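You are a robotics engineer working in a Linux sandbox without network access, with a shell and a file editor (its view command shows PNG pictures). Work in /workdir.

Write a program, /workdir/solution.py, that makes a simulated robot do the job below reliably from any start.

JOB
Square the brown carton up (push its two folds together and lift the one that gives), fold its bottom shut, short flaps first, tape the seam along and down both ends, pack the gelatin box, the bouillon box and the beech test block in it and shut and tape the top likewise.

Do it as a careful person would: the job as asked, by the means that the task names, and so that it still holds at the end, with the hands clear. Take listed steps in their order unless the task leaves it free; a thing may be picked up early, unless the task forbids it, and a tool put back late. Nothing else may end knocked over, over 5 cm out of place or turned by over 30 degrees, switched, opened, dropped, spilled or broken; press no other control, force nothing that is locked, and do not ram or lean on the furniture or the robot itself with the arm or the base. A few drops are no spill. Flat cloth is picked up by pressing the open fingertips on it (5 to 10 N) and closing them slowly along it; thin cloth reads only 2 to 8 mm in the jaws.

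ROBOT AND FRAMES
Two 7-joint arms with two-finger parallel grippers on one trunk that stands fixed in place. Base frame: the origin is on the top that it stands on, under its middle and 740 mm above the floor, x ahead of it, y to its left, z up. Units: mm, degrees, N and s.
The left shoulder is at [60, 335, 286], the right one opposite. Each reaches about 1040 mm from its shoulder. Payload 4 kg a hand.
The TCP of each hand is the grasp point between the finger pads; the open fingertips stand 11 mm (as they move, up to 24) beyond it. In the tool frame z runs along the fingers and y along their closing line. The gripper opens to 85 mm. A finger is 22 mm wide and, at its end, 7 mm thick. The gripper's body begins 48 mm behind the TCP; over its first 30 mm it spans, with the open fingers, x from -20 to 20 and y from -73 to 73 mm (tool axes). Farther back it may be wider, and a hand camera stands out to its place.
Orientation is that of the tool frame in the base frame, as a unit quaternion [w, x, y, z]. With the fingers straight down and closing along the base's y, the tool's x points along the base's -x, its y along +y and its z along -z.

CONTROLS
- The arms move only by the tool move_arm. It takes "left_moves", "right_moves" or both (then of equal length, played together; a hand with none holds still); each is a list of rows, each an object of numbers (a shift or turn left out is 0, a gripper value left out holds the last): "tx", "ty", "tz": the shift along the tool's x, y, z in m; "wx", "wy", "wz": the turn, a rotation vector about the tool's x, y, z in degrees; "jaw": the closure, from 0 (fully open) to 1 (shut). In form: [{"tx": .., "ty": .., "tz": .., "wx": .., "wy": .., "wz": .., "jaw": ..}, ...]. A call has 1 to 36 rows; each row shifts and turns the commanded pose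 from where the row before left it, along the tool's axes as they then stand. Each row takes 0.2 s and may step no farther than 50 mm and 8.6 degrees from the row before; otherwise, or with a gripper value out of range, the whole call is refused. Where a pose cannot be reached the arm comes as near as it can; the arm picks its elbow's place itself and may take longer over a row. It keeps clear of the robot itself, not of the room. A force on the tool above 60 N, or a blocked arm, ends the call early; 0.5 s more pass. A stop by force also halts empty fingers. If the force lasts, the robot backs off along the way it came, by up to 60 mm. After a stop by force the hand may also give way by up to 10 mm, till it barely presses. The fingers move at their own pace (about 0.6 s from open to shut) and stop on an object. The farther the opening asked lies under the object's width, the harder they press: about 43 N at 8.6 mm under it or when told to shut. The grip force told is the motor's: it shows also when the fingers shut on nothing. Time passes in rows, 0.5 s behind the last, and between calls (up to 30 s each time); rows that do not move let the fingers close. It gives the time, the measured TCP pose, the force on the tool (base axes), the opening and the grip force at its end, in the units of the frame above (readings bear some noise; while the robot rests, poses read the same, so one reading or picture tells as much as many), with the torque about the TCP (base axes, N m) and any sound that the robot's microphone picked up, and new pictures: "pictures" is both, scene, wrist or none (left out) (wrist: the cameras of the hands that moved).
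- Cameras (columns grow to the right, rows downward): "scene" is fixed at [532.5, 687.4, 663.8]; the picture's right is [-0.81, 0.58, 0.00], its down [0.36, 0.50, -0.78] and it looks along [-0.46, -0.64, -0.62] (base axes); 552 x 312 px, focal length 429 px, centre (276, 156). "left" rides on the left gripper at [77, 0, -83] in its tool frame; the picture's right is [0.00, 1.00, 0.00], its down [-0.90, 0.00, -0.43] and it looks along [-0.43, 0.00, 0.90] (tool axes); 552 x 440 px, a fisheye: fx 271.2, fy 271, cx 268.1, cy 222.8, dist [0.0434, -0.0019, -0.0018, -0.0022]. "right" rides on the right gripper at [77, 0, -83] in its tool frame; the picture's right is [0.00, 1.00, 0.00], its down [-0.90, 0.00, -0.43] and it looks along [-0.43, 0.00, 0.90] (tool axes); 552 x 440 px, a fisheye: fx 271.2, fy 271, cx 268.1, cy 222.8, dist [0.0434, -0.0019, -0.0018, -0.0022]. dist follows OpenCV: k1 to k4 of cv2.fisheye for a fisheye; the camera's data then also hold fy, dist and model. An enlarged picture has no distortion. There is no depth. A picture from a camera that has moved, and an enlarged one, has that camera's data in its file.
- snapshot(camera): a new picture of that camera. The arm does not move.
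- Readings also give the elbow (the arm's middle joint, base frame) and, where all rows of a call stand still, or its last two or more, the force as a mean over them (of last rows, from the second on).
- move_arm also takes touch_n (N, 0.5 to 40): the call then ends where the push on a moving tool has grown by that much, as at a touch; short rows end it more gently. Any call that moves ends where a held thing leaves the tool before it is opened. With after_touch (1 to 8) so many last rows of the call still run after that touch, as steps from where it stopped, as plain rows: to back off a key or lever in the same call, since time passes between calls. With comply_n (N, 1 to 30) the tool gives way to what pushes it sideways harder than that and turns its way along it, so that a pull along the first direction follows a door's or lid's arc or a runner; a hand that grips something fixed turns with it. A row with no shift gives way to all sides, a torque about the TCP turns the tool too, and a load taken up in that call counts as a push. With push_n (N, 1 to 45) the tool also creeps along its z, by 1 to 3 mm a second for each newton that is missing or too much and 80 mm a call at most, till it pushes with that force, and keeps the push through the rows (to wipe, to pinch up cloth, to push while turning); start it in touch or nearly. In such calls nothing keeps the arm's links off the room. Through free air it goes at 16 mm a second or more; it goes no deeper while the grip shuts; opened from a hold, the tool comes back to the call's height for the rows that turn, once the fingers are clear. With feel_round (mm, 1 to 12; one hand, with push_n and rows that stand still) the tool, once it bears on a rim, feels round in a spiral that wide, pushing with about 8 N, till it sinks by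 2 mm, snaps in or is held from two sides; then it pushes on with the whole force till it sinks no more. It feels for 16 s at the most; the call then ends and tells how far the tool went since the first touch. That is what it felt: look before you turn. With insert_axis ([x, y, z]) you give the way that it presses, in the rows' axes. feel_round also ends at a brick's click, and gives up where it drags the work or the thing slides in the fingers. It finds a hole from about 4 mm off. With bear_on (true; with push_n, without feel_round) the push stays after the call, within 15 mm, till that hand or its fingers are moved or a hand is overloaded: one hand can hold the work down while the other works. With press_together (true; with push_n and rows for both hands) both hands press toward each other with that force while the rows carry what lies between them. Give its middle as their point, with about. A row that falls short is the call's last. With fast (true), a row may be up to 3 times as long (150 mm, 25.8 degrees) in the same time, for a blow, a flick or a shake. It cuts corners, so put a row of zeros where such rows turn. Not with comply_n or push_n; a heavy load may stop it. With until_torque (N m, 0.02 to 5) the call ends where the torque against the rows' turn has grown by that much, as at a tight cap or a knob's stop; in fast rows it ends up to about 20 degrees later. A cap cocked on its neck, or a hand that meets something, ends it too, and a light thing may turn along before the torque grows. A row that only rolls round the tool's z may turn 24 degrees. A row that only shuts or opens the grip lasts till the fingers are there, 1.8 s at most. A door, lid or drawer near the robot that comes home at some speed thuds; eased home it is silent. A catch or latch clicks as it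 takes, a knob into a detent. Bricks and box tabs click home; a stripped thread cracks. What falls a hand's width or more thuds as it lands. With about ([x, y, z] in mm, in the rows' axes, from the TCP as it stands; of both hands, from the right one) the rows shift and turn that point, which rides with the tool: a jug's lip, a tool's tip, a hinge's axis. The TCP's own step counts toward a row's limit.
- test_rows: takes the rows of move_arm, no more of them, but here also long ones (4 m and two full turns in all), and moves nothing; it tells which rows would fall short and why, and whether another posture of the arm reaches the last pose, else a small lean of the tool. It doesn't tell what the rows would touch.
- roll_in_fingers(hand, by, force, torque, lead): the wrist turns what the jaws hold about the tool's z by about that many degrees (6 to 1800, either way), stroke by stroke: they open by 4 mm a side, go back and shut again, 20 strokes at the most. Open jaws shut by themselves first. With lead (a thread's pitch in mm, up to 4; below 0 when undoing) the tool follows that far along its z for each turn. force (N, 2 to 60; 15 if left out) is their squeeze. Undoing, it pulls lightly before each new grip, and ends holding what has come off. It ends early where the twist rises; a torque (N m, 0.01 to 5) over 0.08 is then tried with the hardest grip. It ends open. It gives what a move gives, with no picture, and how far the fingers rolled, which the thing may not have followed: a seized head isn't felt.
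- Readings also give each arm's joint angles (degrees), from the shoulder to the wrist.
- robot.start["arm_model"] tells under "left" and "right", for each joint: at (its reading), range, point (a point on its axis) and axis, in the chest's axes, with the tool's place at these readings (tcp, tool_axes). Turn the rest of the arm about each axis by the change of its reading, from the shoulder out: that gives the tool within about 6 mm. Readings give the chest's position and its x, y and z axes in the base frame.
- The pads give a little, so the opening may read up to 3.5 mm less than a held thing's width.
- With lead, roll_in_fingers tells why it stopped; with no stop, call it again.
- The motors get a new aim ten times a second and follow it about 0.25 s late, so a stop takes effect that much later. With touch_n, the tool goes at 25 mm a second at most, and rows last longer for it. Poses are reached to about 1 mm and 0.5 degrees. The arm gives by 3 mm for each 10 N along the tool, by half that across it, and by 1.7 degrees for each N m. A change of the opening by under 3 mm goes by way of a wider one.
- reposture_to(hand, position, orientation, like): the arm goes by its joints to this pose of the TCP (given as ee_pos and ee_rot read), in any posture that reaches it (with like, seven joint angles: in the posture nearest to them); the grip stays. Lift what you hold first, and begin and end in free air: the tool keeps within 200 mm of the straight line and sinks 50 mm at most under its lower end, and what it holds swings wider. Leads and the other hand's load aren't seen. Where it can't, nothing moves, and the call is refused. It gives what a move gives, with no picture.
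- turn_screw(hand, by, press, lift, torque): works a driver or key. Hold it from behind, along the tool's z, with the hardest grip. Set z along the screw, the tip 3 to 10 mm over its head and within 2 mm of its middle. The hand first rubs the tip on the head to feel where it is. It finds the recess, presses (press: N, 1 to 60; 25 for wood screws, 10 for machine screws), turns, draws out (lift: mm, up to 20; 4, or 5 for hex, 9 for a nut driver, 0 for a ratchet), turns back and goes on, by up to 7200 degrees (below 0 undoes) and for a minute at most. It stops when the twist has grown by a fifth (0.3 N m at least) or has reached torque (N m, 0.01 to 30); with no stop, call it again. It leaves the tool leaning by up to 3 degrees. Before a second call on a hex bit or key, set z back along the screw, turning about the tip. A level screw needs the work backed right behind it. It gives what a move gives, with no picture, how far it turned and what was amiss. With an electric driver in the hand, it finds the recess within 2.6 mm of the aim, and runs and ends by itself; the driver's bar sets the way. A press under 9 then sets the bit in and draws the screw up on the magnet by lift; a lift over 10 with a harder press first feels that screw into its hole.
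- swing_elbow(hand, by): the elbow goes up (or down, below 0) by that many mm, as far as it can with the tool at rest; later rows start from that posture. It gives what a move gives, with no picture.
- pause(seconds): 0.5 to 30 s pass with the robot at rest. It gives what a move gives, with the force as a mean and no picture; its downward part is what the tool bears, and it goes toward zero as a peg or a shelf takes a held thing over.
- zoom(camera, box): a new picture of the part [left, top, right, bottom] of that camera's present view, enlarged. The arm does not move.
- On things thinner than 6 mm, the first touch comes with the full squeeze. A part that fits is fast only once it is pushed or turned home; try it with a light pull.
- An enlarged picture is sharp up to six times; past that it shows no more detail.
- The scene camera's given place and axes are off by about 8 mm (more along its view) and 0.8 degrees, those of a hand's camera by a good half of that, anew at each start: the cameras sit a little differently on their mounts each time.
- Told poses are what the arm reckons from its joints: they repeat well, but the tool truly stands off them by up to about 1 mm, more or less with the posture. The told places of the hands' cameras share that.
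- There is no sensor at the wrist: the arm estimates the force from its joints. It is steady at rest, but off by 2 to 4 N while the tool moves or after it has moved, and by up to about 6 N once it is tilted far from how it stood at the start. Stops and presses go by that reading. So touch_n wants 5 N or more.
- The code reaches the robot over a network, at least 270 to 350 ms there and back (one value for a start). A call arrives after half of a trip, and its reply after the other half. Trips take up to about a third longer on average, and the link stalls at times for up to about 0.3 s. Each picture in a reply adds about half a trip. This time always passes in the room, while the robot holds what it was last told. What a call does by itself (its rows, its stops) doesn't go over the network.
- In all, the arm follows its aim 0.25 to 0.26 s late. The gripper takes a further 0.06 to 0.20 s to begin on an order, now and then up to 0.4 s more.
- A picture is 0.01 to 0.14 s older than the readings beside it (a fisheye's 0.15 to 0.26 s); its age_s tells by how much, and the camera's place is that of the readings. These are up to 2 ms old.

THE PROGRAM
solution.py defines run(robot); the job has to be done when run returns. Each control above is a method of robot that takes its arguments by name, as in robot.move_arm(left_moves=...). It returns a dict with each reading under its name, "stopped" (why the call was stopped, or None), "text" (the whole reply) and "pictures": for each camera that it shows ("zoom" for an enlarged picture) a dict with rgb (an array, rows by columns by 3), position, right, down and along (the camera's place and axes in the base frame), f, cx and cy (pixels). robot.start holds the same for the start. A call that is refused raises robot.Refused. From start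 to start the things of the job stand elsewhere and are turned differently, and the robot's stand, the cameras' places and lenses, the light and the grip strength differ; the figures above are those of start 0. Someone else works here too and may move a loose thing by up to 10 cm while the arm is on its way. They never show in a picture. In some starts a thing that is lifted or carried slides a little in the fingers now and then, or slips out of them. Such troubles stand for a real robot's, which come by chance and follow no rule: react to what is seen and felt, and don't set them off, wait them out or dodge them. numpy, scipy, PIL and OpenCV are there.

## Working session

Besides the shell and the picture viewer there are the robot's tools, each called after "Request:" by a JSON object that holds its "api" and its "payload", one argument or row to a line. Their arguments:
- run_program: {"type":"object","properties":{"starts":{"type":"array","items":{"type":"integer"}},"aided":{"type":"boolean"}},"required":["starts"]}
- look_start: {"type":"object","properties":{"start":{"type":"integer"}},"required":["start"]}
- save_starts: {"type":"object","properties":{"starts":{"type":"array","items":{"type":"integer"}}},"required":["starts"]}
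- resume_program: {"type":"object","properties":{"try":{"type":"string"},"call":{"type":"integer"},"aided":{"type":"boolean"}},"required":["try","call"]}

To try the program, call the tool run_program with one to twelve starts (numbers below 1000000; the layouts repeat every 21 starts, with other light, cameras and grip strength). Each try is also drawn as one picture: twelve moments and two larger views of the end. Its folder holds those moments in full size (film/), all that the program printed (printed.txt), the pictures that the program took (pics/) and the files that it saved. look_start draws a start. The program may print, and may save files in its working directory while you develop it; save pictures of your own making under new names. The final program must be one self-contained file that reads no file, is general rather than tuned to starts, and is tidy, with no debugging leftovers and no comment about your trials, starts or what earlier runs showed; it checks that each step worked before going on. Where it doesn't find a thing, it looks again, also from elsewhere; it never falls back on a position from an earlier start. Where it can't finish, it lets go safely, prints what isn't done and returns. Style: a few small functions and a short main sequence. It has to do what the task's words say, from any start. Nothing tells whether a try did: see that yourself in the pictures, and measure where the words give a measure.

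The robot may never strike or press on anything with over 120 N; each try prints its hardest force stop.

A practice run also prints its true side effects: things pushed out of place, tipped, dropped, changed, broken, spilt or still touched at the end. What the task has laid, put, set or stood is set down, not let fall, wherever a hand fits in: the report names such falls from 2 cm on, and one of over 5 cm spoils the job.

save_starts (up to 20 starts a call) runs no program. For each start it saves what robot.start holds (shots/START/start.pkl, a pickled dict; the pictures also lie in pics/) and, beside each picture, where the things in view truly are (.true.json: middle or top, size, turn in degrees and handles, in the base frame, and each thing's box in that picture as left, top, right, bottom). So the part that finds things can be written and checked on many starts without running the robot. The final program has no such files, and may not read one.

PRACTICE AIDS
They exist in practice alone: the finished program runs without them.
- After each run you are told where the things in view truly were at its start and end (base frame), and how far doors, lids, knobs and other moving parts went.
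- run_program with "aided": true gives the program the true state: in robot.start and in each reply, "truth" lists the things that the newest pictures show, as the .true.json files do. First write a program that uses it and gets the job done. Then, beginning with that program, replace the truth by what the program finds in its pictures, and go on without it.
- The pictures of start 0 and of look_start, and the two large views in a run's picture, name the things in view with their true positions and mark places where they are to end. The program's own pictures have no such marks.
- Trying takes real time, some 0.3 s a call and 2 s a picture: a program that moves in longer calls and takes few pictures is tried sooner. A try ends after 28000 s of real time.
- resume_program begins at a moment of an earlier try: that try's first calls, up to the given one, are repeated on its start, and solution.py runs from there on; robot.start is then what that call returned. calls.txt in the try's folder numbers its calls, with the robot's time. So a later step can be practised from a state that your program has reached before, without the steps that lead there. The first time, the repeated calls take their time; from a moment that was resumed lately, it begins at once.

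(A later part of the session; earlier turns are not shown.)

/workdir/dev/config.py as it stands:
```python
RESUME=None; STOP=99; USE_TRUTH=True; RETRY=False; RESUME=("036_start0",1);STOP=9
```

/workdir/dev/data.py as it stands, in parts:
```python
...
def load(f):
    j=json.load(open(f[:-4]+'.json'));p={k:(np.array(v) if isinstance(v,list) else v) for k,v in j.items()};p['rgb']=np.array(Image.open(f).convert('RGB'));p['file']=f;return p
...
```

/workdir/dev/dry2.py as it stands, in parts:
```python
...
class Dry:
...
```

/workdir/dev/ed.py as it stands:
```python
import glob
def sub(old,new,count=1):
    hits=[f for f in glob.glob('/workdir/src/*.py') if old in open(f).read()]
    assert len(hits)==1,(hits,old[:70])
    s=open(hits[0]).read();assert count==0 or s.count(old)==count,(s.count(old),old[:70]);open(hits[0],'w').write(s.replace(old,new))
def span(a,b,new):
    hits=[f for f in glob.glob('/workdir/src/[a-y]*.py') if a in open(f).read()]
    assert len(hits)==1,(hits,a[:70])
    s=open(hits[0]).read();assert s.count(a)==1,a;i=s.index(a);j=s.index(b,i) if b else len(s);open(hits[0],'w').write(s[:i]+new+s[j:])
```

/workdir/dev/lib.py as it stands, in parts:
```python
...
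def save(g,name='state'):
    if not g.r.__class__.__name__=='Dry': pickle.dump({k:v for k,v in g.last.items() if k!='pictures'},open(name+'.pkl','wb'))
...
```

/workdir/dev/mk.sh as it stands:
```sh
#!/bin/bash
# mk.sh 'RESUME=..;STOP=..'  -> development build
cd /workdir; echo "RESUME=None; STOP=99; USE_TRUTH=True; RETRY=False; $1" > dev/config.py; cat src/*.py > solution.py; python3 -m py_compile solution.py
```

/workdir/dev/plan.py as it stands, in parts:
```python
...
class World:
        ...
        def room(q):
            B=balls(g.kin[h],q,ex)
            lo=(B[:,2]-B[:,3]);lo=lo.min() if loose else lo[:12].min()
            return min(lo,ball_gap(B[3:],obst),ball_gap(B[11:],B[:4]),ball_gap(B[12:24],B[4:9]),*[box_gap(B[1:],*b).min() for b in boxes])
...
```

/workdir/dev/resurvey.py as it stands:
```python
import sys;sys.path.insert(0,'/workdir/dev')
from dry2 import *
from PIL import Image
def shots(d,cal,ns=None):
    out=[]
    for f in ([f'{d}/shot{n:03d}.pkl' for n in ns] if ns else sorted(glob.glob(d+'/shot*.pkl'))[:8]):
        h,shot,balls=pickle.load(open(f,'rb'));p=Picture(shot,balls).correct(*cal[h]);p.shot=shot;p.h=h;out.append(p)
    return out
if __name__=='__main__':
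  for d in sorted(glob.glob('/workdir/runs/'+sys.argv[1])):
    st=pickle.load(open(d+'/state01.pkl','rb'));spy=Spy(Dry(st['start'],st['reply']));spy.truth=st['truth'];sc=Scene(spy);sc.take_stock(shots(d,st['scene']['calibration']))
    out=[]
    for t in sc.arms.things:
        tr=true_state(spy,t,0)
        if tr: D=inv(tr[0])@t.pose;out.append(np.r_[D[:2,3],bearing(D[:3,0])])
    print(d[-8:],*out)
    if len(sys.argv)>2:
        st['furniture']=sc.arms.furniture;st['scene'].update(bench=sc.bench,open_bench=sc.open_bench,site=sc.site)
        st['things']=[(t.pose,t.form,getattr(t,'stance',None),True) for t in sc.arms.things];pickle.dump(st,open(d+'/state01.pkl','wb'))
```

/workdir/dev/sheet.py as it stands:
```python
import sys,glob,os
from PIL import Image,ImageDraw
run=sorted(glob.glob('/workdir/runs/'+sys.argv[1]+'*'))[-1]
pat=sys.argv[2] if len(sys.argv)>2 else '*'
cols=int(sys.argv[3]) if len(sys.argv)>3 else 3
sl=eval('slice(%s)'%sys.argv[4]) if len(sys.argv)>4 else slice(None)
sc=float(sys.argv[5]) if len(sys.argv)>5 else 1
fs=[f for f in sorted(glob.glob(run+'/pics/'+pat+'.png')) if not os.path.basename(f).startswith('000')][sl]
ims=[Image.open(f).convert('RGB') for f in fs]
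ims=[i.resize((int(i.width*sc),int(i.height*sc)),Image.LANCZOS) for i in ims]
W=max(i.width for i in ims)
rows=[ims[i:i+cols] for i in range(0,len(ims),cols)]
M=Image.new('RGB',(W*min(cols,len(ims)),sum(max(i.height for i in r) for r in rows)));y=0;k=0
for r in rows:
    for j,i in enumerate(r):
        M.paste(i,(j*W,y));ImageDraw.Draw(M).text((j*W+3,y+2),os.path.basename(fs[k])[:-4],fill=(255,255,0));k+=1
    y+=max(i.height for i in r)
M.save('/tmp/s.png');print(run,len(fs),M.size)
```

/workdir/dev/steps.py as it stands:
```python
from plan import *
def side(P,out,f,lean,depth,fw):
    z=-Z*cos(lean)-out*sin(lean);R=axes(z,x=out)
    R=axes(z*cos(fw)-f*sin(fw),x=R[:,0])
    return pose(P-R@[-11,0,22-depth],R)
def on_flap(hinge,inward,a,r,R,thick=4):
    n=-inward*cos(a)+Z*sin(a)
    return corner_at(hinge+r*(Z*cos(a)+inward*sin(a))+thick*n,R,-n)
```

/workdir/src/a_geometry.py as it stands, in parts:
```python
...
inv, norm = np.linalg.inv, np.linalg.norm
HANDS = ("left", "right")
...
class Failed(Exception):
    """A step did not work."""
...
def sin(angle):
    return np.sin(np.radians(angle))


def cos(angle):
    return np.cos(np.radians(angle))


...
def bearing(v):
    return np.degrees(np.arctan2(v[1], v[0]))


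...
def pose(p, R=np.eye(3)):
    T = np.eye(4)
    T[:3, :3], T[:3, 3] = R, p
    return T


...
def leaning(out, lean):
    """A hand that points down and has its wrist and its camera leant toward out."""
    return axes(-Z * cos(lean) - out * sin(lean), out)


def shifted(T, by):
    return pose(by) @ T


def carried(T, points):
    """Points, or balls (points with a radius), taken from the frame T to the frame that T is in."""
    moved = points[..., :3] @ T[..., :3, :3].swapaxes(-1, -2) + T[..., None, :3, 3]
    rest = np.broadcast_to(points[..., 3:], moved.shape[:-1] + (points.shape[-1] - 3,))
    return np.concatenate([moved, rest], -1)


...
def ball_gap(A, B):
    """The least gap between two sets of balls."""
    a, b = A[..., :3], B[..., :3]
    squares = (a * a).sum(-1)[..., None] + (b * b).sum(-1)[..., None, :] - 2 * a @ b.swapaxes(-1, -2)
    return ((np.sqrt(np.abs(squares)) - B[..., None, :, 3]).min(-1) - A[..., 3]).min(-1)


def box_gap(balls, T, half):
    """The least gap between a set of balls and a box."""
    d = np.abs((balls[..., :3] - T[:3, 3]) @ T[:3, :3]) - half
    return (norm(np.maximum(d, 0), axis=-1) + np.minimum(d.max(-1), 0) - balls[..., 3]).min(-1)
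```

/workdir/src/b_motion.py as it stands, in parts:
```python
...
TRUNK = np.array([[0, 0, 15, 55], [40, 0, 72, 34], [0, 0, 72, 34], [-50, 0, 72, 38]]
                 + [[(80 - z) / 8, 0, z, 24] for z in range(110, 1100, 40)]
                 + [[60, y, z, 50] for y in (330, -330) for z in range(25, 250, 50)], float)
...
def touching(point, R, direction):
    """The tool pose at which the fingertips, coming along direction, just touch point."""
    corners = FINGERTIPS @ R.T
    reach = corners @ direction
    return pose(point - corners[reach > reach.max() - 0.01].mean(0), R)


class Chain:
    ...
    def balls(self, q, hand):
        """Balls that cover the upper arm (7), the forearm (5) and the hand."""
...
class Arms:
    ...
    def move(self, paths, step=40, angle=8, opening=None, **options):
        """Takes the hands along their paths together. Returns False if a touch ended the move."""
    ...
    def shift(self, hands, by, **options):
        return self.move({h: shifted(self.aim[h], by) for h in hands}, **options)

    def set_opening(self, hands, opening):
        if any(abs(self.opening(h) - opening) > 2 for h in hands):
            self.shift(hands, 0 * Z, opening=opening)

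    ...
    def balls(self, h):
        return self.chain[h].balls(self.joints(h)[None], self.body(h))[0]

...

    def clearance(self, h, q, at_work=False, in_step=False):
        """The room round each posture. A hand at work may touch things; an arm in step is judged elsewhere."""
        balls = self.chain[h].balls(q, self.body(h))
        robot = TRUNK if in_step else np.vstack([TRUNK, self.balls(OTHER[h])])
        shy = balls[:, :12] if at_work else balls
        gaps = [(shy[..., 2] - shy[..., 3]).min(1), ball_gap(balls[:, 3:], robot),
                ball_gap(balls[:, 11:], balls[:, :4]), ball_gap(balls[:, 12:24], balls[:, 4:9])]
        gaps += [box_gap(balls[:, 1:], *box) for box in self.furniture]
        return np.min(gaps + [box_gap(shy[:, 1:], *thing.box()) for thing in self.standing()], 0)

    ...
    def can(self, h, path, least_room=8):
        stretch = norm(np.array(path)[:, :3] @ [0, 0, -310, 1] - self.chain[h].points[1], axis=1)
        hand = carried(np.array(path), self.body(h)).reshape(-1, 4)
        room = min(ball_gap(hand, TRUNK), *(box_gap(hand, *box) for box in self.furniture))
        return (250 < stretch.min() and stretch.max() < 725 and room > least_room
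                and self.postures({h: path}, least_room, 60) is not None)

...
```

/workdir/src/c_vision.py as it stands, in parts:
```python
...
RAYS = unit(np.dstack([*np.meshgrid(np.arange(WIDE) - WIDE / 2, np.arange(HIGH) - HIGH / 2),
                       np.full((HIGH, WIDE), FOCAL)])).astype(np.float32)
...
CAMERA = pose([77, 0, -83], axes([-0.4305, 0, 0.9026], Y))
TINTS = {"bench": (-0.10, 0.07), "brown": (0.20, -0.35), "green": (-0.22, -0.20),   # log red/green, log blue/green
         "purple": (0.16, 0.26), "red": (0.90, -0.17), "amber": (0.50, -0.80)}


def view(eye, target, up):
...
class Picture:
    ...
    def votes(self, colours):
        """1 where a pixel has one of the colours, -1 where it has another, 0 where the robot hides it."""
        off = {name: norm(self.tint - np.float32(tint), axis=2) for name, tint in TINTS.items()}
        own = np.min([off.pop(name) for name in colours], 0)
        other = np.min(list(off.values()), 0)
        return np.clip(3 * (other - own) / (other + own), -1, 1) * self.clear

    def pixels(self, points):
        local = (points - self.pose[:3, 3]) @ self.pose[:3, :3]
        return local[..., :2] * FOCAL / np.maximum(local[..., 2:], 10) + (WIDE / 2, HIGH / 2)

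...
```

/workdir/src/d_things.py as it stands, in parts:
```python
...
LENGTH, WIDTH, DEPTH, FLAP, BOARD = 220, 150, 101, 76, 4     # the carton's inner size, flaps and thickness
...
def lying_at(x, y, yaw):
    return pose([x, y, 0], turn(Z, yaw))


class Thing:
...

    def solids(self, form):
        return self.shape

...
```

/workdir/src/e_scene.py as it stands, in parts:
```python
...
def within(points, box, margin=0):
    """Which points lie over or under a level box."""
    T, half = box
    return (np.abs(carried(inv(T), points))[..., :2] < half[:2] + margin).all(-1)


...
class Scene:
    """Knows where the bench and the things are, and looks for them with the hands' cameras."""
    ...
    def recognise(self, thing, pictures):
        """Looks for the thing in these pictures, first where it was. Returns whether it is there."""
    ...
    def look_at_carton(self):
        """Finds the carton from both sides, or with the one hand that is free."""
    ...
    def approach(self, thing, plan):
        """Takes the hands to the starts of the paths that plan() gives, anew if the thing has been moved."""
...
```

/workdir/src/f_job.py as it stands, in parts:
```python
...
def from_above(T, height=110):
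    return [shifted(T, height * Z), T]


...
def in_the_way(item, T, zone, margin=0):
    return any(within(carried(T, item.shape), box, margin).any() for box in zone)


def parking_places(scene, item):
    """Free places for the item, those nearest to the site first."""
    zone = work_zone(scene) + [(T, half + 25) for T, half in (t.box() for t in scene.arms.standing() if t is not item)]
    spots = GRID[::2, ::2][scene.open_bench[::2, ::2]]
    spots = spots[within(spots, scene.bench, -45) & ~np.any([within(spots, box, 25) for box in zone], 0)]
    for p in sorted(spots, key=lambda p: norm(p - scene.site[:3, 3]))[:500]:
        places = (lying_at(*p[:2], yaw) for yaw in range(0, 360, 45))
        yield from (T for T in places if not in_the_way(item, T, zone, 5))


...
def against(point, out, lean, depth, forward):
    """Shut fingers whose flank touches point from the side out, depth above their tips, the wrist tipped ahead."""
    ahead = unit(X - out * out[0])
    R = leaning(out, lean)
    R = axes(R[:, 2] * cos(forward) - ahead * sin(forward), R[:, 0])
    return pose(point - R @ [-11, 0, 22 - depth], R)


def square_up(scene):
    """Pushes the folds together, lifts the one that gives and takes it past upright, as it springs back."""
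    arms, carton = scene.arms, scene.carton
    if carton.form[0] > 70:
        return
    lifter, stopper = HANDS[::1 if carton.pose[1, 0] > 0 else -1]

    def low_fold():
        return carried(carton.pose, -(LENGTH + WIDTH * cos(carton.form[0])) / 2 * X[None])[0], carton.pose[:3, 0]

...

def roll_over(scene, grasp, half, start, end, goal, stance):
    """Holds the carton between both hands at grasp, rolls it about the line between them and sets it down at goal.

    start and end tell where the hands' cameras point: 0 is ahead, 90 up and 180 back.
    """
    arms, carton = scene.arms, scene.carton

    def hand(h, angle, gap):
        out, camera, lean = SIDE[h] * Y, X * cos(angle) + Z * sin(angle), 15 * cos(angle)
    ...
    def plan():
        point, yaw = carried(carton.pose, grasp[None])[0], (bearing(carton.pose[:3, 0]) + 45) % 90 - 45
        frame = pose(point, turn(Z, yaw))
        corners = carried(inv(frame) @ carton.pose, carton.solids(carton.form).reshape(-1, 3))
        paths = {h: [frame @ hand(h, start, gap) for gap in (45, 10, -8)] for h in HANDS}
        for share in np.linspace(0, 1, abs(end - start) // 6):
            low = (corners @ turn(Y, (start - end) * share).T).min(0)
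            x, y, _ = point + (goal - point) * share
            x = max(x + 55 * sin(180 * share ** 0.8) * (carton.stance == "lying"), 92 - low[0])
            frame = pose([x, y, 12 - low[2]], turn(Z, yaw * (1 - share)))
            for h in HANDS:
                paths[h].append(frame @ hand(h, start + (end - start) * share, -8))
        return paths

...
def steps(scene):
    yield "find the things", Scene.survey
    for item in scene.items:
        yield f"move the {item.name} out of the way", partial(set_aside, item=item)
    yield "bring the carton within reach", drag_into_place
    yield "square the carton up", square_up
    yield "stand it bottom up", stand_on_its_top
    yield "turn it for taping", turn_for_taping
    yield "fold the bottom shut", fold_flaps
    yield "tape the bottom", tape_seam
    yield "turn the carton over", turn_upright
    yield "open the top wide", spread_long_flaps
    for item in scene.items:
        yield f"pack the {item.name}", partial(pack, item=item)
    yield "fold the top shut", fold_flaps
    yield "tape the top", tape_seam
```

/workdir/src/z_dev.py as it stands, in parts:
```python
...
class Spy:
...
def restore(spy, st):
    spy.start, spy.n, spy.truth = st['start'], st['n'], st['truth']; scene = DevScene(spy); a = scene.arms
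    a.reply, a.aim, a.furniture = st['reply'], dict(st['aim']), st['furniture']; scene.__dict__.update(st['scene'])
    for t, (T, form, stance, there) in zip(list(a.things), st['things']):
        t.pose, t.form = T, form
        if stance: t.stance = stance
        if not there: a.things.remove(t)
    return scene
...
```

```bash
cd /workdir; grep -E 'see|STEP' runs/043_start0/log.txt | cut -c1-160 | head -10; sed -n '/STEP 4/,$p' runs/043_start0/log.txt | grep -v hop | cut -c1-180 | head -32; cat /tmp/o1 /tmp/o2 | grep -E 'FAILED|WHY|trunk|reached' | sed 's/ |.*|//' | cut -c1-170; python3 dev/sheet.py 043 '*' 3 '-6,None' 0.8
```

```text
STEP 1 move the gelatin box out of the way: call 19 clock 64 real 0
see gelatin box [24] ok=True q=[0.92, 0.01] 0.1s at [  55.5 -193.5] -5.0 [] ERR [-1.5 -0.6] 0.0 true form []
see gelatin box [36] ok=True q=[0.91, 0.0] 0.1s at [  17.5 -160. ] 135.2 [] ERR [-1.1 -1.1] 0.3 true form []
STEP 2 move the bouillon box out of the way: call 36 clock 110 real 45
see bouillon box [45] ok=True q=[0.91, 0.0] 0.1s at [ 162.  -244.5] -174.3 [] ERR [1.  0.4] -0.3 true form []
see bouillon box [59] ok=True q=[0.9, 0.0] 0.1s at [ -63.  -207.5] -45.0 [] ERR [1.1 1.8] -0.0 true form []
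STEP 3 move the beech test block out of the way: call 59 clock 177 real 110
see beech test block [66] ok=True q=[0.88, 0.0] 0.1s at [ 262. -198.] -131.5 [] ERR [0.7 0.7] 0.5 true form []
see beech test block [78] ok=True q=[0.9, 0.0] 0.1s at [-81.  -93.5] 90.2 [] ERR [2.5 1. ] 0.2 true form []
STEP 4 bring the carton within reach: call 78 clock 238 real 186
STEP 4 bring the carton within reach: call 78 clock 238 real 186
  #81 t=249 l[350.  419.9 379.7] F[ 1 -1  1] w=85.3/0 r[ 349.9 -420.   379.8] F[1 0 0] w=85.3/0
see carton [84] ok=True q=[0.97, 0.0] 0.1s at [143. 161.] 91.2 [2. 0. 0.] ERR [ 6. -1.] 1.2 true form [2. 0. 0.]
  #85 t=260 r[141.2 155.4  31.8] F[0 2 0] w=85.3/0
  #86 t=261 r[141.4 154.9  23.2] F[1 0 5] w=85.7/1
  #87 t=266 r[214.4   3.6  23.3] F[0 2 6] w=85.7/1
  #88 t=268 r[215.    0.4 119.5] F[ 1  2 -2] w=85.3/0
see carton [90, 92] ok=True q=[0.96, 0.43] 0.2s at [297.  14.] 85.0 [40.  0.  0.] ERR [ -8.8 -93.6] -8.0 true form [2. 0. 0.]
see carton [96] ok=True q=[0.89, 0.2] 0.2s at [267.6 109.9] 93.0 [100.8   0.    0. ] ERR [ 88.5 -69.2] -0.0 true form [2. 0. 0.]
  #97 t=298 l[202.6  17.5  32.1] F[1 0 2] w=85.3/0
  #98 t=300 l[203.2  17.6  23.3] F[ 0  0 10] w=85.7/1
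  #99 t=302 l[213.8   1.4  23. ] F[-2  5 10] w=85.7/2
  #100 t=303 l[214.9   0.3 120.2] F[ 1 -1  0] w=85.3/0
see carton [102, 104] ok=True q=[0.98, 0.43] 0.2s at [306.5   3.5] 87.0 [35.  0.  0.] ERR [ -1.1 -93.8] -4.0 true form [2. 0. 0.]
STEP 5 square the carton up: call 104 clock 310 real 255
  #105 t=313 l[299.8  63.2 442.3] F[0 0 0] w=0.0/34 r[ 299.6 -239.   442.3] F[2 1 1] w=0.0/35
see carton [108, 109] ok=True q=[0.69, 0.13] 0.3s at [280.7   5.9] 92.0 [5. 0. 0.] ERR [  1.8 -68. ] 1.0 true form [2. 0. 0.]
  #110 t=324 l[220.  214.1  22.8] F[ 0  0 -1] w=0.0/35 r[ 227.2 -208.    23.6] F[ 1  2 -2] w=0.0/34
  #111 t=327 l[217.9 197.9  23.5] F[ 0 25  0] w=0.0/33 r[ 224.4 -192.2   23.8] F[  4 -25   1] w=0.0/32
  #112 t=331 l[213.7 193.4  63.2] F[ 0 25  5] w=0.0/33
  #113 t=336 l[215.2  53.1 162.8] F[-1  2  4] w=0.0/32 r[ 230.8 -203.9   23.6] F[ 2 -6  3] w=0.0/32
  #114 t=338 r[ 231.8 -333.3   62.8] F[2 0 0] w=0.0/34
  #115 t=343 l[214.7  94.7 172. ] F[ 0 -1  0] w=0.0/34
  #116 t=344 l[215.6  94.4 222.3] F[ 0  0 -1] w=0.0/35
see carton [118, 120] ok=True q=[0.99, 0.47] 0.2s at [313.8 -67. ] 94.0 [37.  0.  0.] ERR [   1.4 -103.1] 2.0 true form [31.4  0.   0. ]
Traceback (most recent call last):
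  File "solution.py", line 1371, in run
    try: (attempt(scene, step) if RETRY else step(scene))
                                             ~~~~^^^^^^^
  File "solution.py", line 1029, in square_up
    raise Failed("the carton does not stay open")
<run_path>.Failed: the carton does not stay open
_start1 tap l45 [180 532]>[180 532] z216 WHY left runs 0 stretch [319. 312. 303. 292. 264. 239. 229. 213. 237. 269. 297.]
WHY right runs 24 stretch [379. 347. 339. 331. 307. 287. 279. 266. 285. 310. 334.]
   trunk other self self2 furn*5 things table [ 57. 330.  85. 190. 398. 938.  14. 276. 384. 184.  39.]
FAILED 10 turn the carton over Failed('out of reach for the left and the right arm')
reached 10 call 178 clock 473 real 14
start10 tap l45 [-246  502]>[-246  502] z200 WHY left runs 0 stretch [320. 314. 305. 293. 265. 240. 230. 215. 239. 270. 299.]
WHY right runs 24 stretch [374. 342. 334. 326. 303. 283. 275. 261. 279. 304. 328.]
   trunk other self self2 furn*5 things table [  57.  330.   45.   76.  141. 1023.   49.   14.  250.  143.   39.]
FAILED 10 turn the carton over Failed('out of reach for the left and the right arm')
reached 10 call 194 clock 515 real 10
start11 tap l45 [176 536]>[176 536] z214 WHY left runs 0 stretch [319. 312. 303. 292. 263. 239. 228. 213. 237. 268. 297.]
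WHY right runs 24 stretch [379. 347. 340. 331. 308. 288. 279. 266. 285. 310. 334.]
   trunk other self self2 furn*5 things table [ 57. 330.  85. 190. 398. 948.  13. 272. 388. 184.  39.]
FAILED 10 turn the carton over Failed('out of reach for the left and the right arm')
reached 10 call 177 clock 458 real 17
start13 tap l45 [-252  504]>[-252  504] z397 WHY left runs 0 stretch [318. 311. 302. 291. 263. 239. 228. 212. 236. 268. 296.]
WHY right runs 24 stretch [374. 342. 334. 325. 303. 283. 275. 261. 279. 304. 328.]
   trunk other self self2 furn*5 things table [  57.  330.   45.   75.  142. 1036.   49.   12.  251.  143.   39.]
FAILED 10 turn the carton over Failed('out of reach for the left and the right arm')
reached 10 call 192 clock 506 real 11
start15 tap l45 [179 534]>[179 534] z216 WHY left runs 0 stretch [319. 312. 303. 292. 264. 239. 229. 213. 237. 268. 297.]
WHY right runs 24 stretch [379. 347. 339. 331. 307. 288. 279. 266. 285. 310. 334.]
   trunk other self self2 furn*5 things table [ 57. 330.  86. 190. 406. 938.  14. 280. 388. 184.  39.]
FAILED 10 turn the carton over Failed('out of reach for the left and the right arm')
reached 10 call 187 clock 500 real 16
start17 tap l45 [-249  501]>[-249  501] z292 WHY left runs 0 stretch [318. 311. 302. 291. 263. 238. 228. 212. 236. 268. 296.]
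WHY right runs 24 stretch [374. 342. 334. 325. 303. 283. 275. 261. 279. 304. 328.]
   trunk other self self2 furn*5 things table [  57.  330.   45.   75.  142. 1027.   49.   13.  251.  143.   39.]
FAILED 10 turn the carton over Failed('out of reach for the left and the right arm')
reached 10 call 194 clock 516 real 13
start18 tap l45 [-248  499]>[-248  499] z393 WHY left runs 0 stretch [318. 312. 303. 292. 263. 239. 228. 213. 237. 268. 297.]
WHY right runs 24 stretch [374. 342. 334. 325. 303. 283. 275. 261. 279. 304. 328.]
   trunk other self self2 furn*5 things table [  57.  330.   45.   76.  141. 1026.   46.    7.  249.  143.   39.]
FAILED 10 turn the carton over Failed('out of reach for the left and the right arm')
reached 10 call 193 clock 518 real 11
_start6 tap l45 [179 531]>[179 531] z213 WHY left runs 0 stretch [319. 312. 303. 292. 264. 239. 229. 213. 237. 268. 297.]
WHY right runs 24 stretch [376. 344. 337. 328. 305. 285. 277. 263. 282. 307. 331.]
   trunk other self self2 furn*5 things table [ 57. 330.  85. 190. 398. 930.  14. 276. 384. 184.  39.]
FAILED 10 turn the carton over Failed('out of reach for the left and the right arm')
reached 10 call 200 clock 526 real 18
_start7 tap l45 [-246  500]>[-246  500] z200 WHY left runs 0 stretch [318. 311. 302. 291. 263. 238. 228. 212. 236. 267. 296.]
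WHY right runs 24 stretch [374. 342. 334. 326. 303. 283. 275. 261. 279. 304. 328.]
   trunk other self self2 furn*5 things table [  57.  330.   45.   76.  140. 1025.   49.   10.  245.  143.   39.]
FAILED 10 turn the carton over Failed('out of reach for the left and the right arm')
reached 10 call 196 clock 518 real 10
_start8 tap l45 [-248  502]>[-248  502] z592 WHY left runs 0 stretch [321. 315. 305. 294. 266. 241. 231. 216. 240. 271. 299.]
WHY right runs 24 stretch [374. 342. 334. 326. 303. 283. 275. 261. 279. 304. 328.]
   trunk other self self2 furn*5 things table [  57.  330.   45.   75.  144. 1030.   48.   15.  251.  143.   39.]
FAILED 10 turn the carton over Failed('out of reach for the left and the right arm')
reached 10 call 196 clock 525 real 11
_start0 tap l45 [178 533]>[178 533] z216 WHY left runs 0 stretch [319. 312. 303. 292. 263. 239. 228. 213. 237. 268. 297.]
WHY right runs 24 stretch [374. 342. 334. 326. 303. 283. 275. 261. 279. 304. 329.]
   trunk other self self2 furn*5 things table [ 57. 330.  85. 190. 398. 938.  14. 276. 384. 184.  39.]
FAILED 10 turn the carton over Failed('out of reach for the left and the right arm')
reached 10 call 198 clock 525 real 21
start12 tap l45 [-298  458]>[-298  458] z760 WHY left runs 0 stretch [315. 307. 298. 287. 259. 235. 224. 208. 232. 263. 292.]
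WHY right runs 24 stretch [374. 342. 334. 326. 303. 283. 275. 261. 279. 304. 328.]
   trunk other self self2 furn*5 things table [  57.  330.   45.   76.  144. 1032.   47.   16.  233.  143.   39.]
FAILED 10 turn the carton over Failed('out of reach for the left and the right arm')
reached 10 call 189 clock 508 real 10
start14 | gel r0 [200 307]>[368 256] z140 WHY right runs 139 stretch [558. 549. 543. 539.]
   trunk other self self2 furn*5 things table [-10.  24. 220. 114. 548. 385. 400. 592. 319. 220. 224.]
FAILED 2 move the bouillon box out of the way Failed('out of reach for the right arm')
reached 2 call 44 clock 120 real 2
start16 tap l45 [133 486]>[133 486] z249 WHY left runs 0 stretch [316. 309. 300. 289. 261. 236. 226. 210. 234. 265. 294.]
WHY right runs 24 stretch [374. 342. 334. 326. 303. 283. 275. 261. 279. 304. 329.]
   trunk other self self2 furn*5 things table [ 57. 330.  85. 190. 398. 922.  14. 276. 344. 184.  39.]
FAILED 10 turn the carton over Failed('out of reach for the left and the right arm')
reached 10 call 184 clock 480 real 16
start19 tap l45 [-292  527]>[-292  527] z878 WHY left runs 0 stretch [319. 312. 303. 292. 264. 239. 229. 213. 237. 268. 297.]
WHY right runs 24 stretch [374. 342. 334. 326. 303. 284. 275. 262. 279. 304. 329.]
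   trunk other self self2 furn*5 things table [  57.  330.   45.   76.  140. 1031.   51.    9.  286.  143.   39.]
FAILED 10 turn the carton over Failed('out of reach for the left and the right arm')
reached 10 call 196 clock 515 real 13
_start2 bou r0 [ 60 139]>[ 16 176] z142 WHY right runs 136 stretch [355. 341. 330. 324.]
   trunk other self self2 furn*5 things table [ 45. 367. 140. 251. 196. 378. 661. 758. -16. 257. 224.]
FAILED 3 move the beech test block out of the way Failed('out of reach for the right arm')
reached 3 call 58 clock 155 real 3
_start3 tap l45 [-247  502]>[-247  502] z201 WHY left runs 0 stretch [317. 310. 301. 290. 262. 237. 227. 211. 235. 266. 295.]
WHY right runs 24 stretch [374. 342. 334. 326. 303. 283. 275. 261. 279. 304. 328.]
   trunk other self self2 furn*5 things table [  57.  330.   45.   76.  136. 1027.   51.   11.  244.  143.   39.]
FAILED 10 turn the carton over Failed('out of reach for the left and the right arm')
reached 10 call 195 clock 509 real 13
_start9 tap l45 [218 476]>[218 476] z245 WHY left runs 0 stretch [322. 315. 306. 295. 266. 242. 231. 216. 240. 272. 300.]
WHY right runs 24 stretch [374. 342. 335. 326. 303. 284. 275. 262. 280. 305. 329.]
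   trunk other self self2 furn*5 things table [ 57. 330.  85. 190. 398. 938.  14. 276. 342. 184.  39.]
FAILED 10 turn the carton over Failed('out of reach for the left and the right arm')
reached 10 call 197 clock 518 real 20
_start4 tap l45 [-251  506]>[-251  506] z398 WHY left runs 0 stretch [318. 312. 303. 292. 263. 239. 228. 213. 237. 268. 297.]
WHY right runs 24 stretch [374. 342. 334. 326. 303. 283. 275. 261. 279. 304. 328.]
   trunk other self self2 furn*5 things table [  57.  330.   45.   76.  144. 1034.   48.   15.  251.  143.   39.]
FAILED 10 turn the carton over Failed('out of reach for the left and the right arm')
reached 10 call 194 clock 520 real 11
_start5 tap l45 [-252  503]>[-252  503] z273 WHY left runs 0 stretch [321. 314. 305. 294. 265. 241. 230. 215. 239. 270. 299.]
WHY right runs 24 stretch [374. 342. 334. 326. 303. 283. 275. 261. 279. 304. 328.]
   trunk other self self2 furn*5 things table [  57.  330.   45.   76.  149. 1040.   45.   17.  251.  143.   39.]
FAILED 10 turn the carton over Failed('out of reach for the left and the right arm')
reached 10 call 189 clock 513 real 16
/workdir/runs/043_start0 6 (1323, 704)
```

View /tmp/s.png

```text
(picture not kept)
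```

```bash
cd /workdir; grep -n -i 'pin' dev/steps.py dev/lib.py | head; grep -l '108' runs/0[012]*/solution.py | head -3; f=$(grep -l '108\*f' runs/0[012]*/solution.py | head -1); echo $f; grep -n -B12 -A16 '108\*f' $f | cut -c1-220 | tail -42
```

```text
runs/024_start0/solution.py
runs/024_start0/solution.py
20-    W.reach('right',[shifted(L(1,-12),80*Z),L(1,0),L(85,0)],other=False)
21-    W.reach('left',[shifted(R0,80*Z+15*e),R0,R(45,0),R(90,0),R(130,0)])
22-    g.go(right=L(1,-12),left=shifted(R0,15*e),step=20,tag=None)
23-    g.go(right=L(1,12),left=shifted(R0,-12*e),step=3)
24-    g.go(left=[shifted(R0,22*Z-12*e),shifted(R0,44*Z-17*e)],step=3);g.snap('left')
25-    g.go(right=L(20,3),left=R(20,3),step=3,tag=None)
26-    def arc(a0,a1,p0,p1):
27-        A=list(zip(np.linspace(a0,a1,10),np.linspace(p0,p1,10)))
28-        g.go(right=[L(*a) for a in A],left=[R(*a) for a in A]);g.snap('left')
29-    arc(20,55,3,0)
30-    arc(55,85,0,0)
31-    g.go(left=[R(a,0) for a in np.linspace(85,22,12)],tag=None);g.snap('left')
32:    Rp=axes(-Z*cos(55)-f*sin(55),x=Z);pin=corner_at(c-20*e+108*f+4*Z,Rp,-Z)
33-    g.go(right=[shifted(g.aim['right'],80*Z),shifted(g.aim['right'],80*Z+150*f)],tag=None)
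34-    W.loose['c']=(pose(c+60*e+45*Z),np.array([127,175,45.]))
35-    W.reach('right',[shifted(pin,60*f+50*Z),pin])
36-    g.go(right=[shifted(pin,8*Z)],step=15,tag=None);g.go(right=shifted(pin,-7*Z),step=3);g.snap('right')
37-    Rr=R(90,0)[:3,:3]
38-    def R2(a):
39-        n=sin(a)*e-cos(a)*Z
40-        return corner_at(c+110*e+132*(cos(a)*e+sin(a)*Z)+4*Z+4*n,Rr,-n)
41-    g.go(left=[R(a,0) for a in np.linspace(22,88,12)]);g.snap('right')
42-    a0=95
43-    for a1 in (120,140,160):
44-        g.go(left=[R2(a) for a in np.linspace(95,a1,12)]);g.snap('right')
45-        g.go(left=[R2(a) for a in np.linspace(a1,95,8)]+[R(a,-2) for a in np.linspace(88,35,8)],tag=None);g.snap('right')
46-        if a1<160: g.go(left=[R(a,0) for a in np.linspace(35,88,8)],tag=None)
47-    print(time.time()-t0)
```

```bash
cd /workdir; cat > /tmp/fs.py <<'E'
import sys;sys.path.insert(0,'/workdir/dev')
from resurvey import *
np.set_printoptions(precision=2)
for d in sorted(glob.glob('/workdir/runs/036*'))+sorted(glob.glob('/workdir/runs/042*'))[:5]:
    st=pickle.load(open(d+'/state01.pkl','rb'));sc=restore(Spy(Dry(st['start'],st['reply'])),st);ps=shots(d,sc.calibration)
    T=sc.arms.furniture[0][0].copy();T[:3,3]=sc.bench[0][:3,3]
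    acc={'card':[],'floor':[]}
    for p in ps:
        ray=RAYS@p.pose[:3,:3].T;g=p.pose[:3,3]+ray*(p.pose[2,3]/np.maximum(-ray[...,2:],.01));l=carried(inv(T),g);c=carried(inv(sc.carton.pose),g)
        bench=within(g,sc.bench,-20)&p.clear&(p.votes(['bench'])>0.8);b=np.median(p.grey[bench])
        f=np.dstack([p.tint,np.log((p.grey+1.)/b)])
        acc['floor'].append(f[(l[...,1]<-370)&p.clear&(p.votes(['brown'])>0)][::20]);acc['card'].append(f[(abs(c[...,0])<175)&(abs(c[...,1])<115)&p.clear][::20])
    print(d[-7:],*[f"{k} {np.percentile(np.vstack(v),[10,50,90],axis=0).T.ravel()}" for k,v in acc.items()])
E
python3 /tmp/fs.py
```

```text
_start0 card [ 0.23  0.24  0.25 -0.37 -0.36 -0.35 -0.05  0.03  0.08] floor [ 0.1   0.13  0.14 -0.23 -0.2  -0.14 -0.58 -0.37 -0.13]
start12 card [ 0.22  0.22  0.23 -0.37 -0.35 -0.34 -0.19 -0.04  0.06] floor [ 0.1   0.13  0.15 -0.24 -0.21 -0.16 -1.09 -0.59 -0.29]
start14 card [ 0.21  0.22  0.23 -0.37 -0.36 -0.34 -0.1   0.01  0.1 ] floor [ 0.08  0.11  0.14 -0.26 -0.19 -0.15 -0.98 -0.4  -0.1 ]
start16 card [ 0.22  0.22  0.23 -0.37 -0.36 -0.34 -0.05  0.04  0.1 ] floor [ 0.1   0.12  0.14 -0.23 -0.2  -0.15 -0.74 -0.46 -0.24]
start19 card [ 0.22  0.23  0.24 -0.38 -0.37 -0.35 -0.22 -0.07  0.04] floor [ 0.1   0.13  0.15 -0.24 -0.21 -0.15 -1.09 -0.59 -0.27]
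_start2 card [ 0.21  0.22  0.23 -0.37 -0.35 -0.33 -0.14 -0.05  0.05] floor [ 0.08  0.12  0.15 -0.28 -0.21 -0.15 -1.02 -0.43 -0.26]
_start3 card [ 0.22  0.23  0.24 -0.37 -0.36 -0.34 -0.22 -0.06  0.08] floor [ 0.1   0.13  0.15 -0.25 -0.21 -0.16 -1.14 -0.55 -0.24]
_start9 card [ 0.22  0.22  0.23 -0.37 -0.36 -0.34 -0.09  0.05  0.13] floor [ 0.1   0.12  0.13 -0.23 -0.2  -0.15 -0.66 -0.41 -0.21]
_start1 card [ 0.2   0.21  0.22 -0.36 -0.35 -0.33 -0.06  0.    0.05] floor [ 0.09  0.11  0.13 -0.23 -0.21 -0.16 -0.66 -0.41 -0.26]
start10 card [ 0.22  0.22  0.23 -0.37 -0.35 -0.33 -0.21 -0.08  0.02] floor [ 0.1   0.13  0.15 -0.25 -0.22 -0.14 -1.05 -0.45 -0.21]
start11 card [ 0.22  0.23  0.24 -0.37 -0.35 -0.34 -0.08  0.01  0.07] floor [ 0.11  0.13  0.14 -0.23 -0.2  -0.15 -0.61 -0.38 -0.18]
start13 card [ 0.23  0.24  0.25 -0.37 -0.36 -0.34 -0.25 -0.08  0.06] floor [ 0.11  0.13  0.16 -0.24 -0.21 -0.15 -1.09 -0.58 -0.23]
start15 card [ 0.22  0.22  0.23 -0.36 -0.35 -0.34 -0.07 -0.01  0.04] floor [ 0.1   0.13  0.14 -0.23 -0.21 -0.16 -0.6  -0.39 -0.19]
```

```bash
cd /workdir; python3 - <<'E'
import sys;sys.path.insert(0,'dev')
from ed import *
sub(' * (carton.stance == "lying"), 92',', 92')
sub('''        places = (lying_at(*p[:2], yaw) for yaw in range(0, 360, 45))
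        yield from (T for T in places if not in_the_way(item, T, zone, 5))
''','''        for T in (lying_at(*p[:2], yaw) for yaw in range(0, 360, 45)):
            if not in_the_way(item, T, zone, 5) and scene.arms.room(carried(T, item.balls())) > 10:
                yield T
''')
sub('''        room = min(ball_gap(hand, TRUNK), *(box_gap(hand, *box) for box in self.furniture))
        return (250 < stretch.min() and stretch.max() < 725 and room > least_room''','''        return (250 < stretch.min() and stretch.max() < 725 and self.room(hand) > least_room''')
sub('''    def clearance(self, h, q''','''    def room(self, balls):
        return min(ball_gap(balls, TRUNK), *(box_gap(balls, *box) for box in self.furniture))

    def clearance(self, h, q''')
sub('"brown": (0.20, -0.35)','"brown": (0.22, -0.35)')
sub('''"amber": (0.50, -0.80)}
''','''"amber": (0.50, -0.80)}
FLOOR_TINT = (0.11, -0.19)
''')
sub('''        return np.clip(3 * (other - own) / (other + own), -1, 1) * self.clear
''','''        floor = np.uint8(norm(self.tint - np.float32(FLOOR_TINT), axis=2) < np.minimum(own, other))
        floor = cv2.morphologyEx(floor, cv2.MORPH_OPEN, np.ones((4, 4)))
        return np.clip(3 * (other - own) / (other + own), -1, 1.0 - 2 * floor) * self.clear
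''')
span("def square_up(scene):","def roll_over",'''def at_low_fold(carton, angle, push):
    """The hand that backs the fold which stays on the bench, while the walls stand at this angle."""
    e, late = carton.pose[:3, 0], max(0, angle - 50)
    return against(carton.low_fold() + (push - BOARD * sin(angle)) * e + (5 + late / 5) * Z, -e, 0.7 * late, 0, 32 + late / 4)


def at_high_fold(carton, angle, push=0, weight=0):
    """The hand on the fold that gives."""
    e = carton.pose[:3, 0]
    fold = (carton.low_fold() + (LENGTH + BOARD * sin(angle) - push) * e + BOARD * (1 - cos(angle)) * Z
            + (WIDTH - weight) * (cos(angle) * e + sin(angle) * Z))
    lean, depth = np.interp(angle, [0, 40, 60, 92], [0, 10, 10, -42]), np.interp(angle, [2, 20, 45], [0.4, 8, 14])
    return against(fold, e, lean, depth, np.interp(angle, [60, 135], [32, 18]))


def fold_hands(carton):
    """The hand for the fold that gives, and the hand for the other fold."""
    return HANDS[::1 if carton.pose[1, 0] > 0 else -1]


def push_open(scene):
    """Pushes the two folds together and lifts the one that gives."""
    arms, carton = scene.arms, scene.carton
    if carton.form[0] > 18:
        return
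    (lifter, stopper), low, high = fold_hands(carton), partial(at_low_fold, carton), partial(at_high_fold, carton)
    arms.set_opening(HANDS, 0)
    paths = scene.approach(carton, lambda: {stopper: from_above(low(2, -15), 90) + [low(55, 0), low(88, 0)],
                                            lifter: from_above(high(2, -15), 90) + [high(55), high(88)]})
    arms.move({h: path[:2] for h, path in paths.items()}, step=20)
    arms.move({stopper: low(2, 12), lifter: high(2, 14)}, step=3)
    arms.move({lifter: [high(10, 13), high(20, 11)]}, step=3)
    sweep = [(a, np.interp(a, [20, 55], [3, 0])) for a in np.r_[20:88:16j]] + [(a, 0) for a in np.r_[80:22:9j]] + [(22, -15)]
    arms.move({stopper: [low(*place) for place in sweep], lifter: [high(*place) for place in sweep]}, step=14)
    arms.shift(HANDS, 90 * Z)
    carton.open_to(33)
    scene.look_at_carton()
    if carton.form[0] <= 18:
        raise Failed("the fold did not give")


def square_up(scene):
    """Pins a flap to the bench and takes the walls past upright, as they spring back."""
    arms, carton = scene.arms, scene.carton
    if carton.form[0] > 72:
        return
    (lifter, pinner), high = fold_hands(carton), partial(at_high_fold, carton)

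    def pin(height, away=0):
        front = carton.pose[:3, 1] * np.sign(carton.pose[0, 1])
        point = carton.low_fold() + 90 * carton.pose[:3, 0] + (108 + away) * front + (BOARD + height) * Z
        return touching(point, leaning(-front, -55), -Z)

    arms.set_opening(HANDS, 0)
    paths = scene.approach(carton, lambda: {pinner: [pin(50, 60), pin(8), pin(-7), pin(-7), pin(-7)],
                                            lifter: from_above(high(carton.form[0] - 6, -15), 90) + [high(55), high(88), high(135)]})
    arms.move({h: path[:2] for h, path in paths.items()}, step=20)
    arms.move({pinner: pin(-7)}, step=3)
    arms.move({lifter: [high(a, 0, np.interp(a, [75, 100], [0, 5])) for a in np.r_[carton.form[0] - 6:137:22j, 128:70:9j]]
               + [high(70, -20)]})
    arms.move({lifter: shifted(arms.aim[lifter], 60 * Z), pinner: pin(8)}, step=12)
    arms.move({pinner: pin(50, 60)})
    carton.open_to(80)
    scene.look_at_carton()
    if carton.form[0] <= 72:
        raise Failed("the carton does not stay open")


''')
sub('''    def solids(self, form):
        side, end''','''    def low_fold(self):
        """The middle of the fold that stays on the bench while the lying carton is opened."""
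        return self.pose[:3, 3] - (LENGTH + WIDTH * cos(self.form[0])) / 2 * self.pose[:3, 0]

    def open_to(self, angle):
        self.pose = self.pose @ pose(WIDTH / 2 * (cos(angle) - cos(self.form[0])) * X)
        self.form = np.array([angle, 0.0, 0.0])

    def solids(self, form):
        side, end''')
sub('''    yield "square the carton up", square_up
''','''    yield "push the carton open", push_open
    yield "square it up", square_up
''')
E
cat > dev/cases.py <<'E'
"""python3 dev/cases.py RUNGLOB [name] [draw indices]: redo the recorded recognitions"""
import sys;sys.path.insert(0,'/workdir/dev')
from resurvey import *
import os
def draw(sc,thing,ps,true=None):
    out=[]
    for p in ps:
        v=sc.votes(thing,p);g=p.grey.astype(float)
        im=np.dstack([g*.6+100*(v>0)*v,g*.6+30*(v!=0),g*.6+70*(v<0)*-v]).clip(0,255).astype(np.uint8).copy()
        for col,(T,f) in ([((0,255,0),true)] if true else [])+[((255,255,0),(thing.pose,thing.form))]:
            for o in p.pixels(carried(T,thing.solids(f))): cv2.polylines(im,[cv2.convexHull((o*16).astype(np.int32))],True,col,1,cv2.LINE_AA,4)
        out.append(im[:,60:-60])
    return out
def sheet(ims,cols=3,scale=.8):
    ims=ims+[ims[0]*0]*(-len(ims)%cols);M=np.vstack([np.hstack(ims[i:i+cols]) for i in range(0,len(ims),cols)])
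    Image.fromarray(cv2.resize(M,None,fx=scale,fy=scale,interpolation=cv2.INTER_AREA)).save('/tmp/s.png')
def load(d,c):
    st=pickle.load(open(f"{d}/state{max(1,c['step']):02d}.pkl",'rb'));sc=restore(Spy(Dry(st['start'],st['reply'])),st)
    thing=next(t for t in [sc.carton,sc.gun,*sc.items] if t.name==c['name']);thing.pose,thing.form=c['before'][0],c['before'][1].copy()
    if c['stance']: thing.stance=c['stance']
    return sc,thing,shots(d,sc.calibration,c['shots'])
if __name__=='__main__':
  ims=[]
  for d in sorted(glob.glob('/workdir/runs/'+sys.argv[1])):
    if not os.path.exists(d+'/cases.pkl'): continue
    for c in pickle.load(open(d+'/cases.pkl','rb')):
        if len(sys.argv)>2 and sys.argv[2] not in c['name'] or c['step']==0: continue
        if len(sys.argv)>3 and str(c['shots'][0]) not in sys.argv[3:]: continue
        sc,thing,ps=load(d,c);ok=Scene.recognise(sc,thing,ps,*c.get('args',()));msg=f"{d[14:]} s{c['step']} {c['name'][:6]} {c['shots']} {c.get('args','')} {ok} q={np.round(sc.quality,2).tolist()} {thing.form}"
        if c['true']: D=inv(c['true'][0])@thing.pose;msg+=f" ERR {D[:2,3]} {bearing(D[:3,0]):.1f} true {c['true'][1]}"
        print(msg)
        if len(sys.argv)>3: ims+=draw(sc,thing,ps,c['true'])
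  if ims: sheet(ims,2 if len(ims)<5 else 3)
E
python3 dev/cases.py '043*' carton; dev/mk.sh 'RESUME=("043_start0",5);STOP=10'
```

```text
043_start0 s4 carton [84]  True q=[0.96, 0.0] [2. 0. 0.] ERR [6. 1.] 0.2 true [2. 0. 0.]
043_start0 s4 carton [90, 92]  True q=[0.97, 0.0] [2. 0. 0.] ERR [ 1.1 -1.5] 0.2 true [2. 0. 0.]
043_start0 s4 carton [96]  True q=[0.98, 0.0] [2.2 0.  0. ] ERR [ 1.9 -1.1] -0.3 true [2. 0. 0.]
043_start0 s4 carton [102, 104]  True q=[0.97, 0.0] [2. 0. 0.] ERR [ 1.  -2.8] -0.0 true [2. 0. 0.]
043_start0 s5 carton [108, 109]  True q=[0.67, 0.0] [3. 0. 0.] ERR [-0.5  1.5] -1.5 true [2. 0. 0.]
043_start0 s5 carton [118, 120]  True q=[0.96, 0.0] [33.2  0.   0. ] ERR [ 0. -1.] -0.5 true [31.4  0.   0. ]
```

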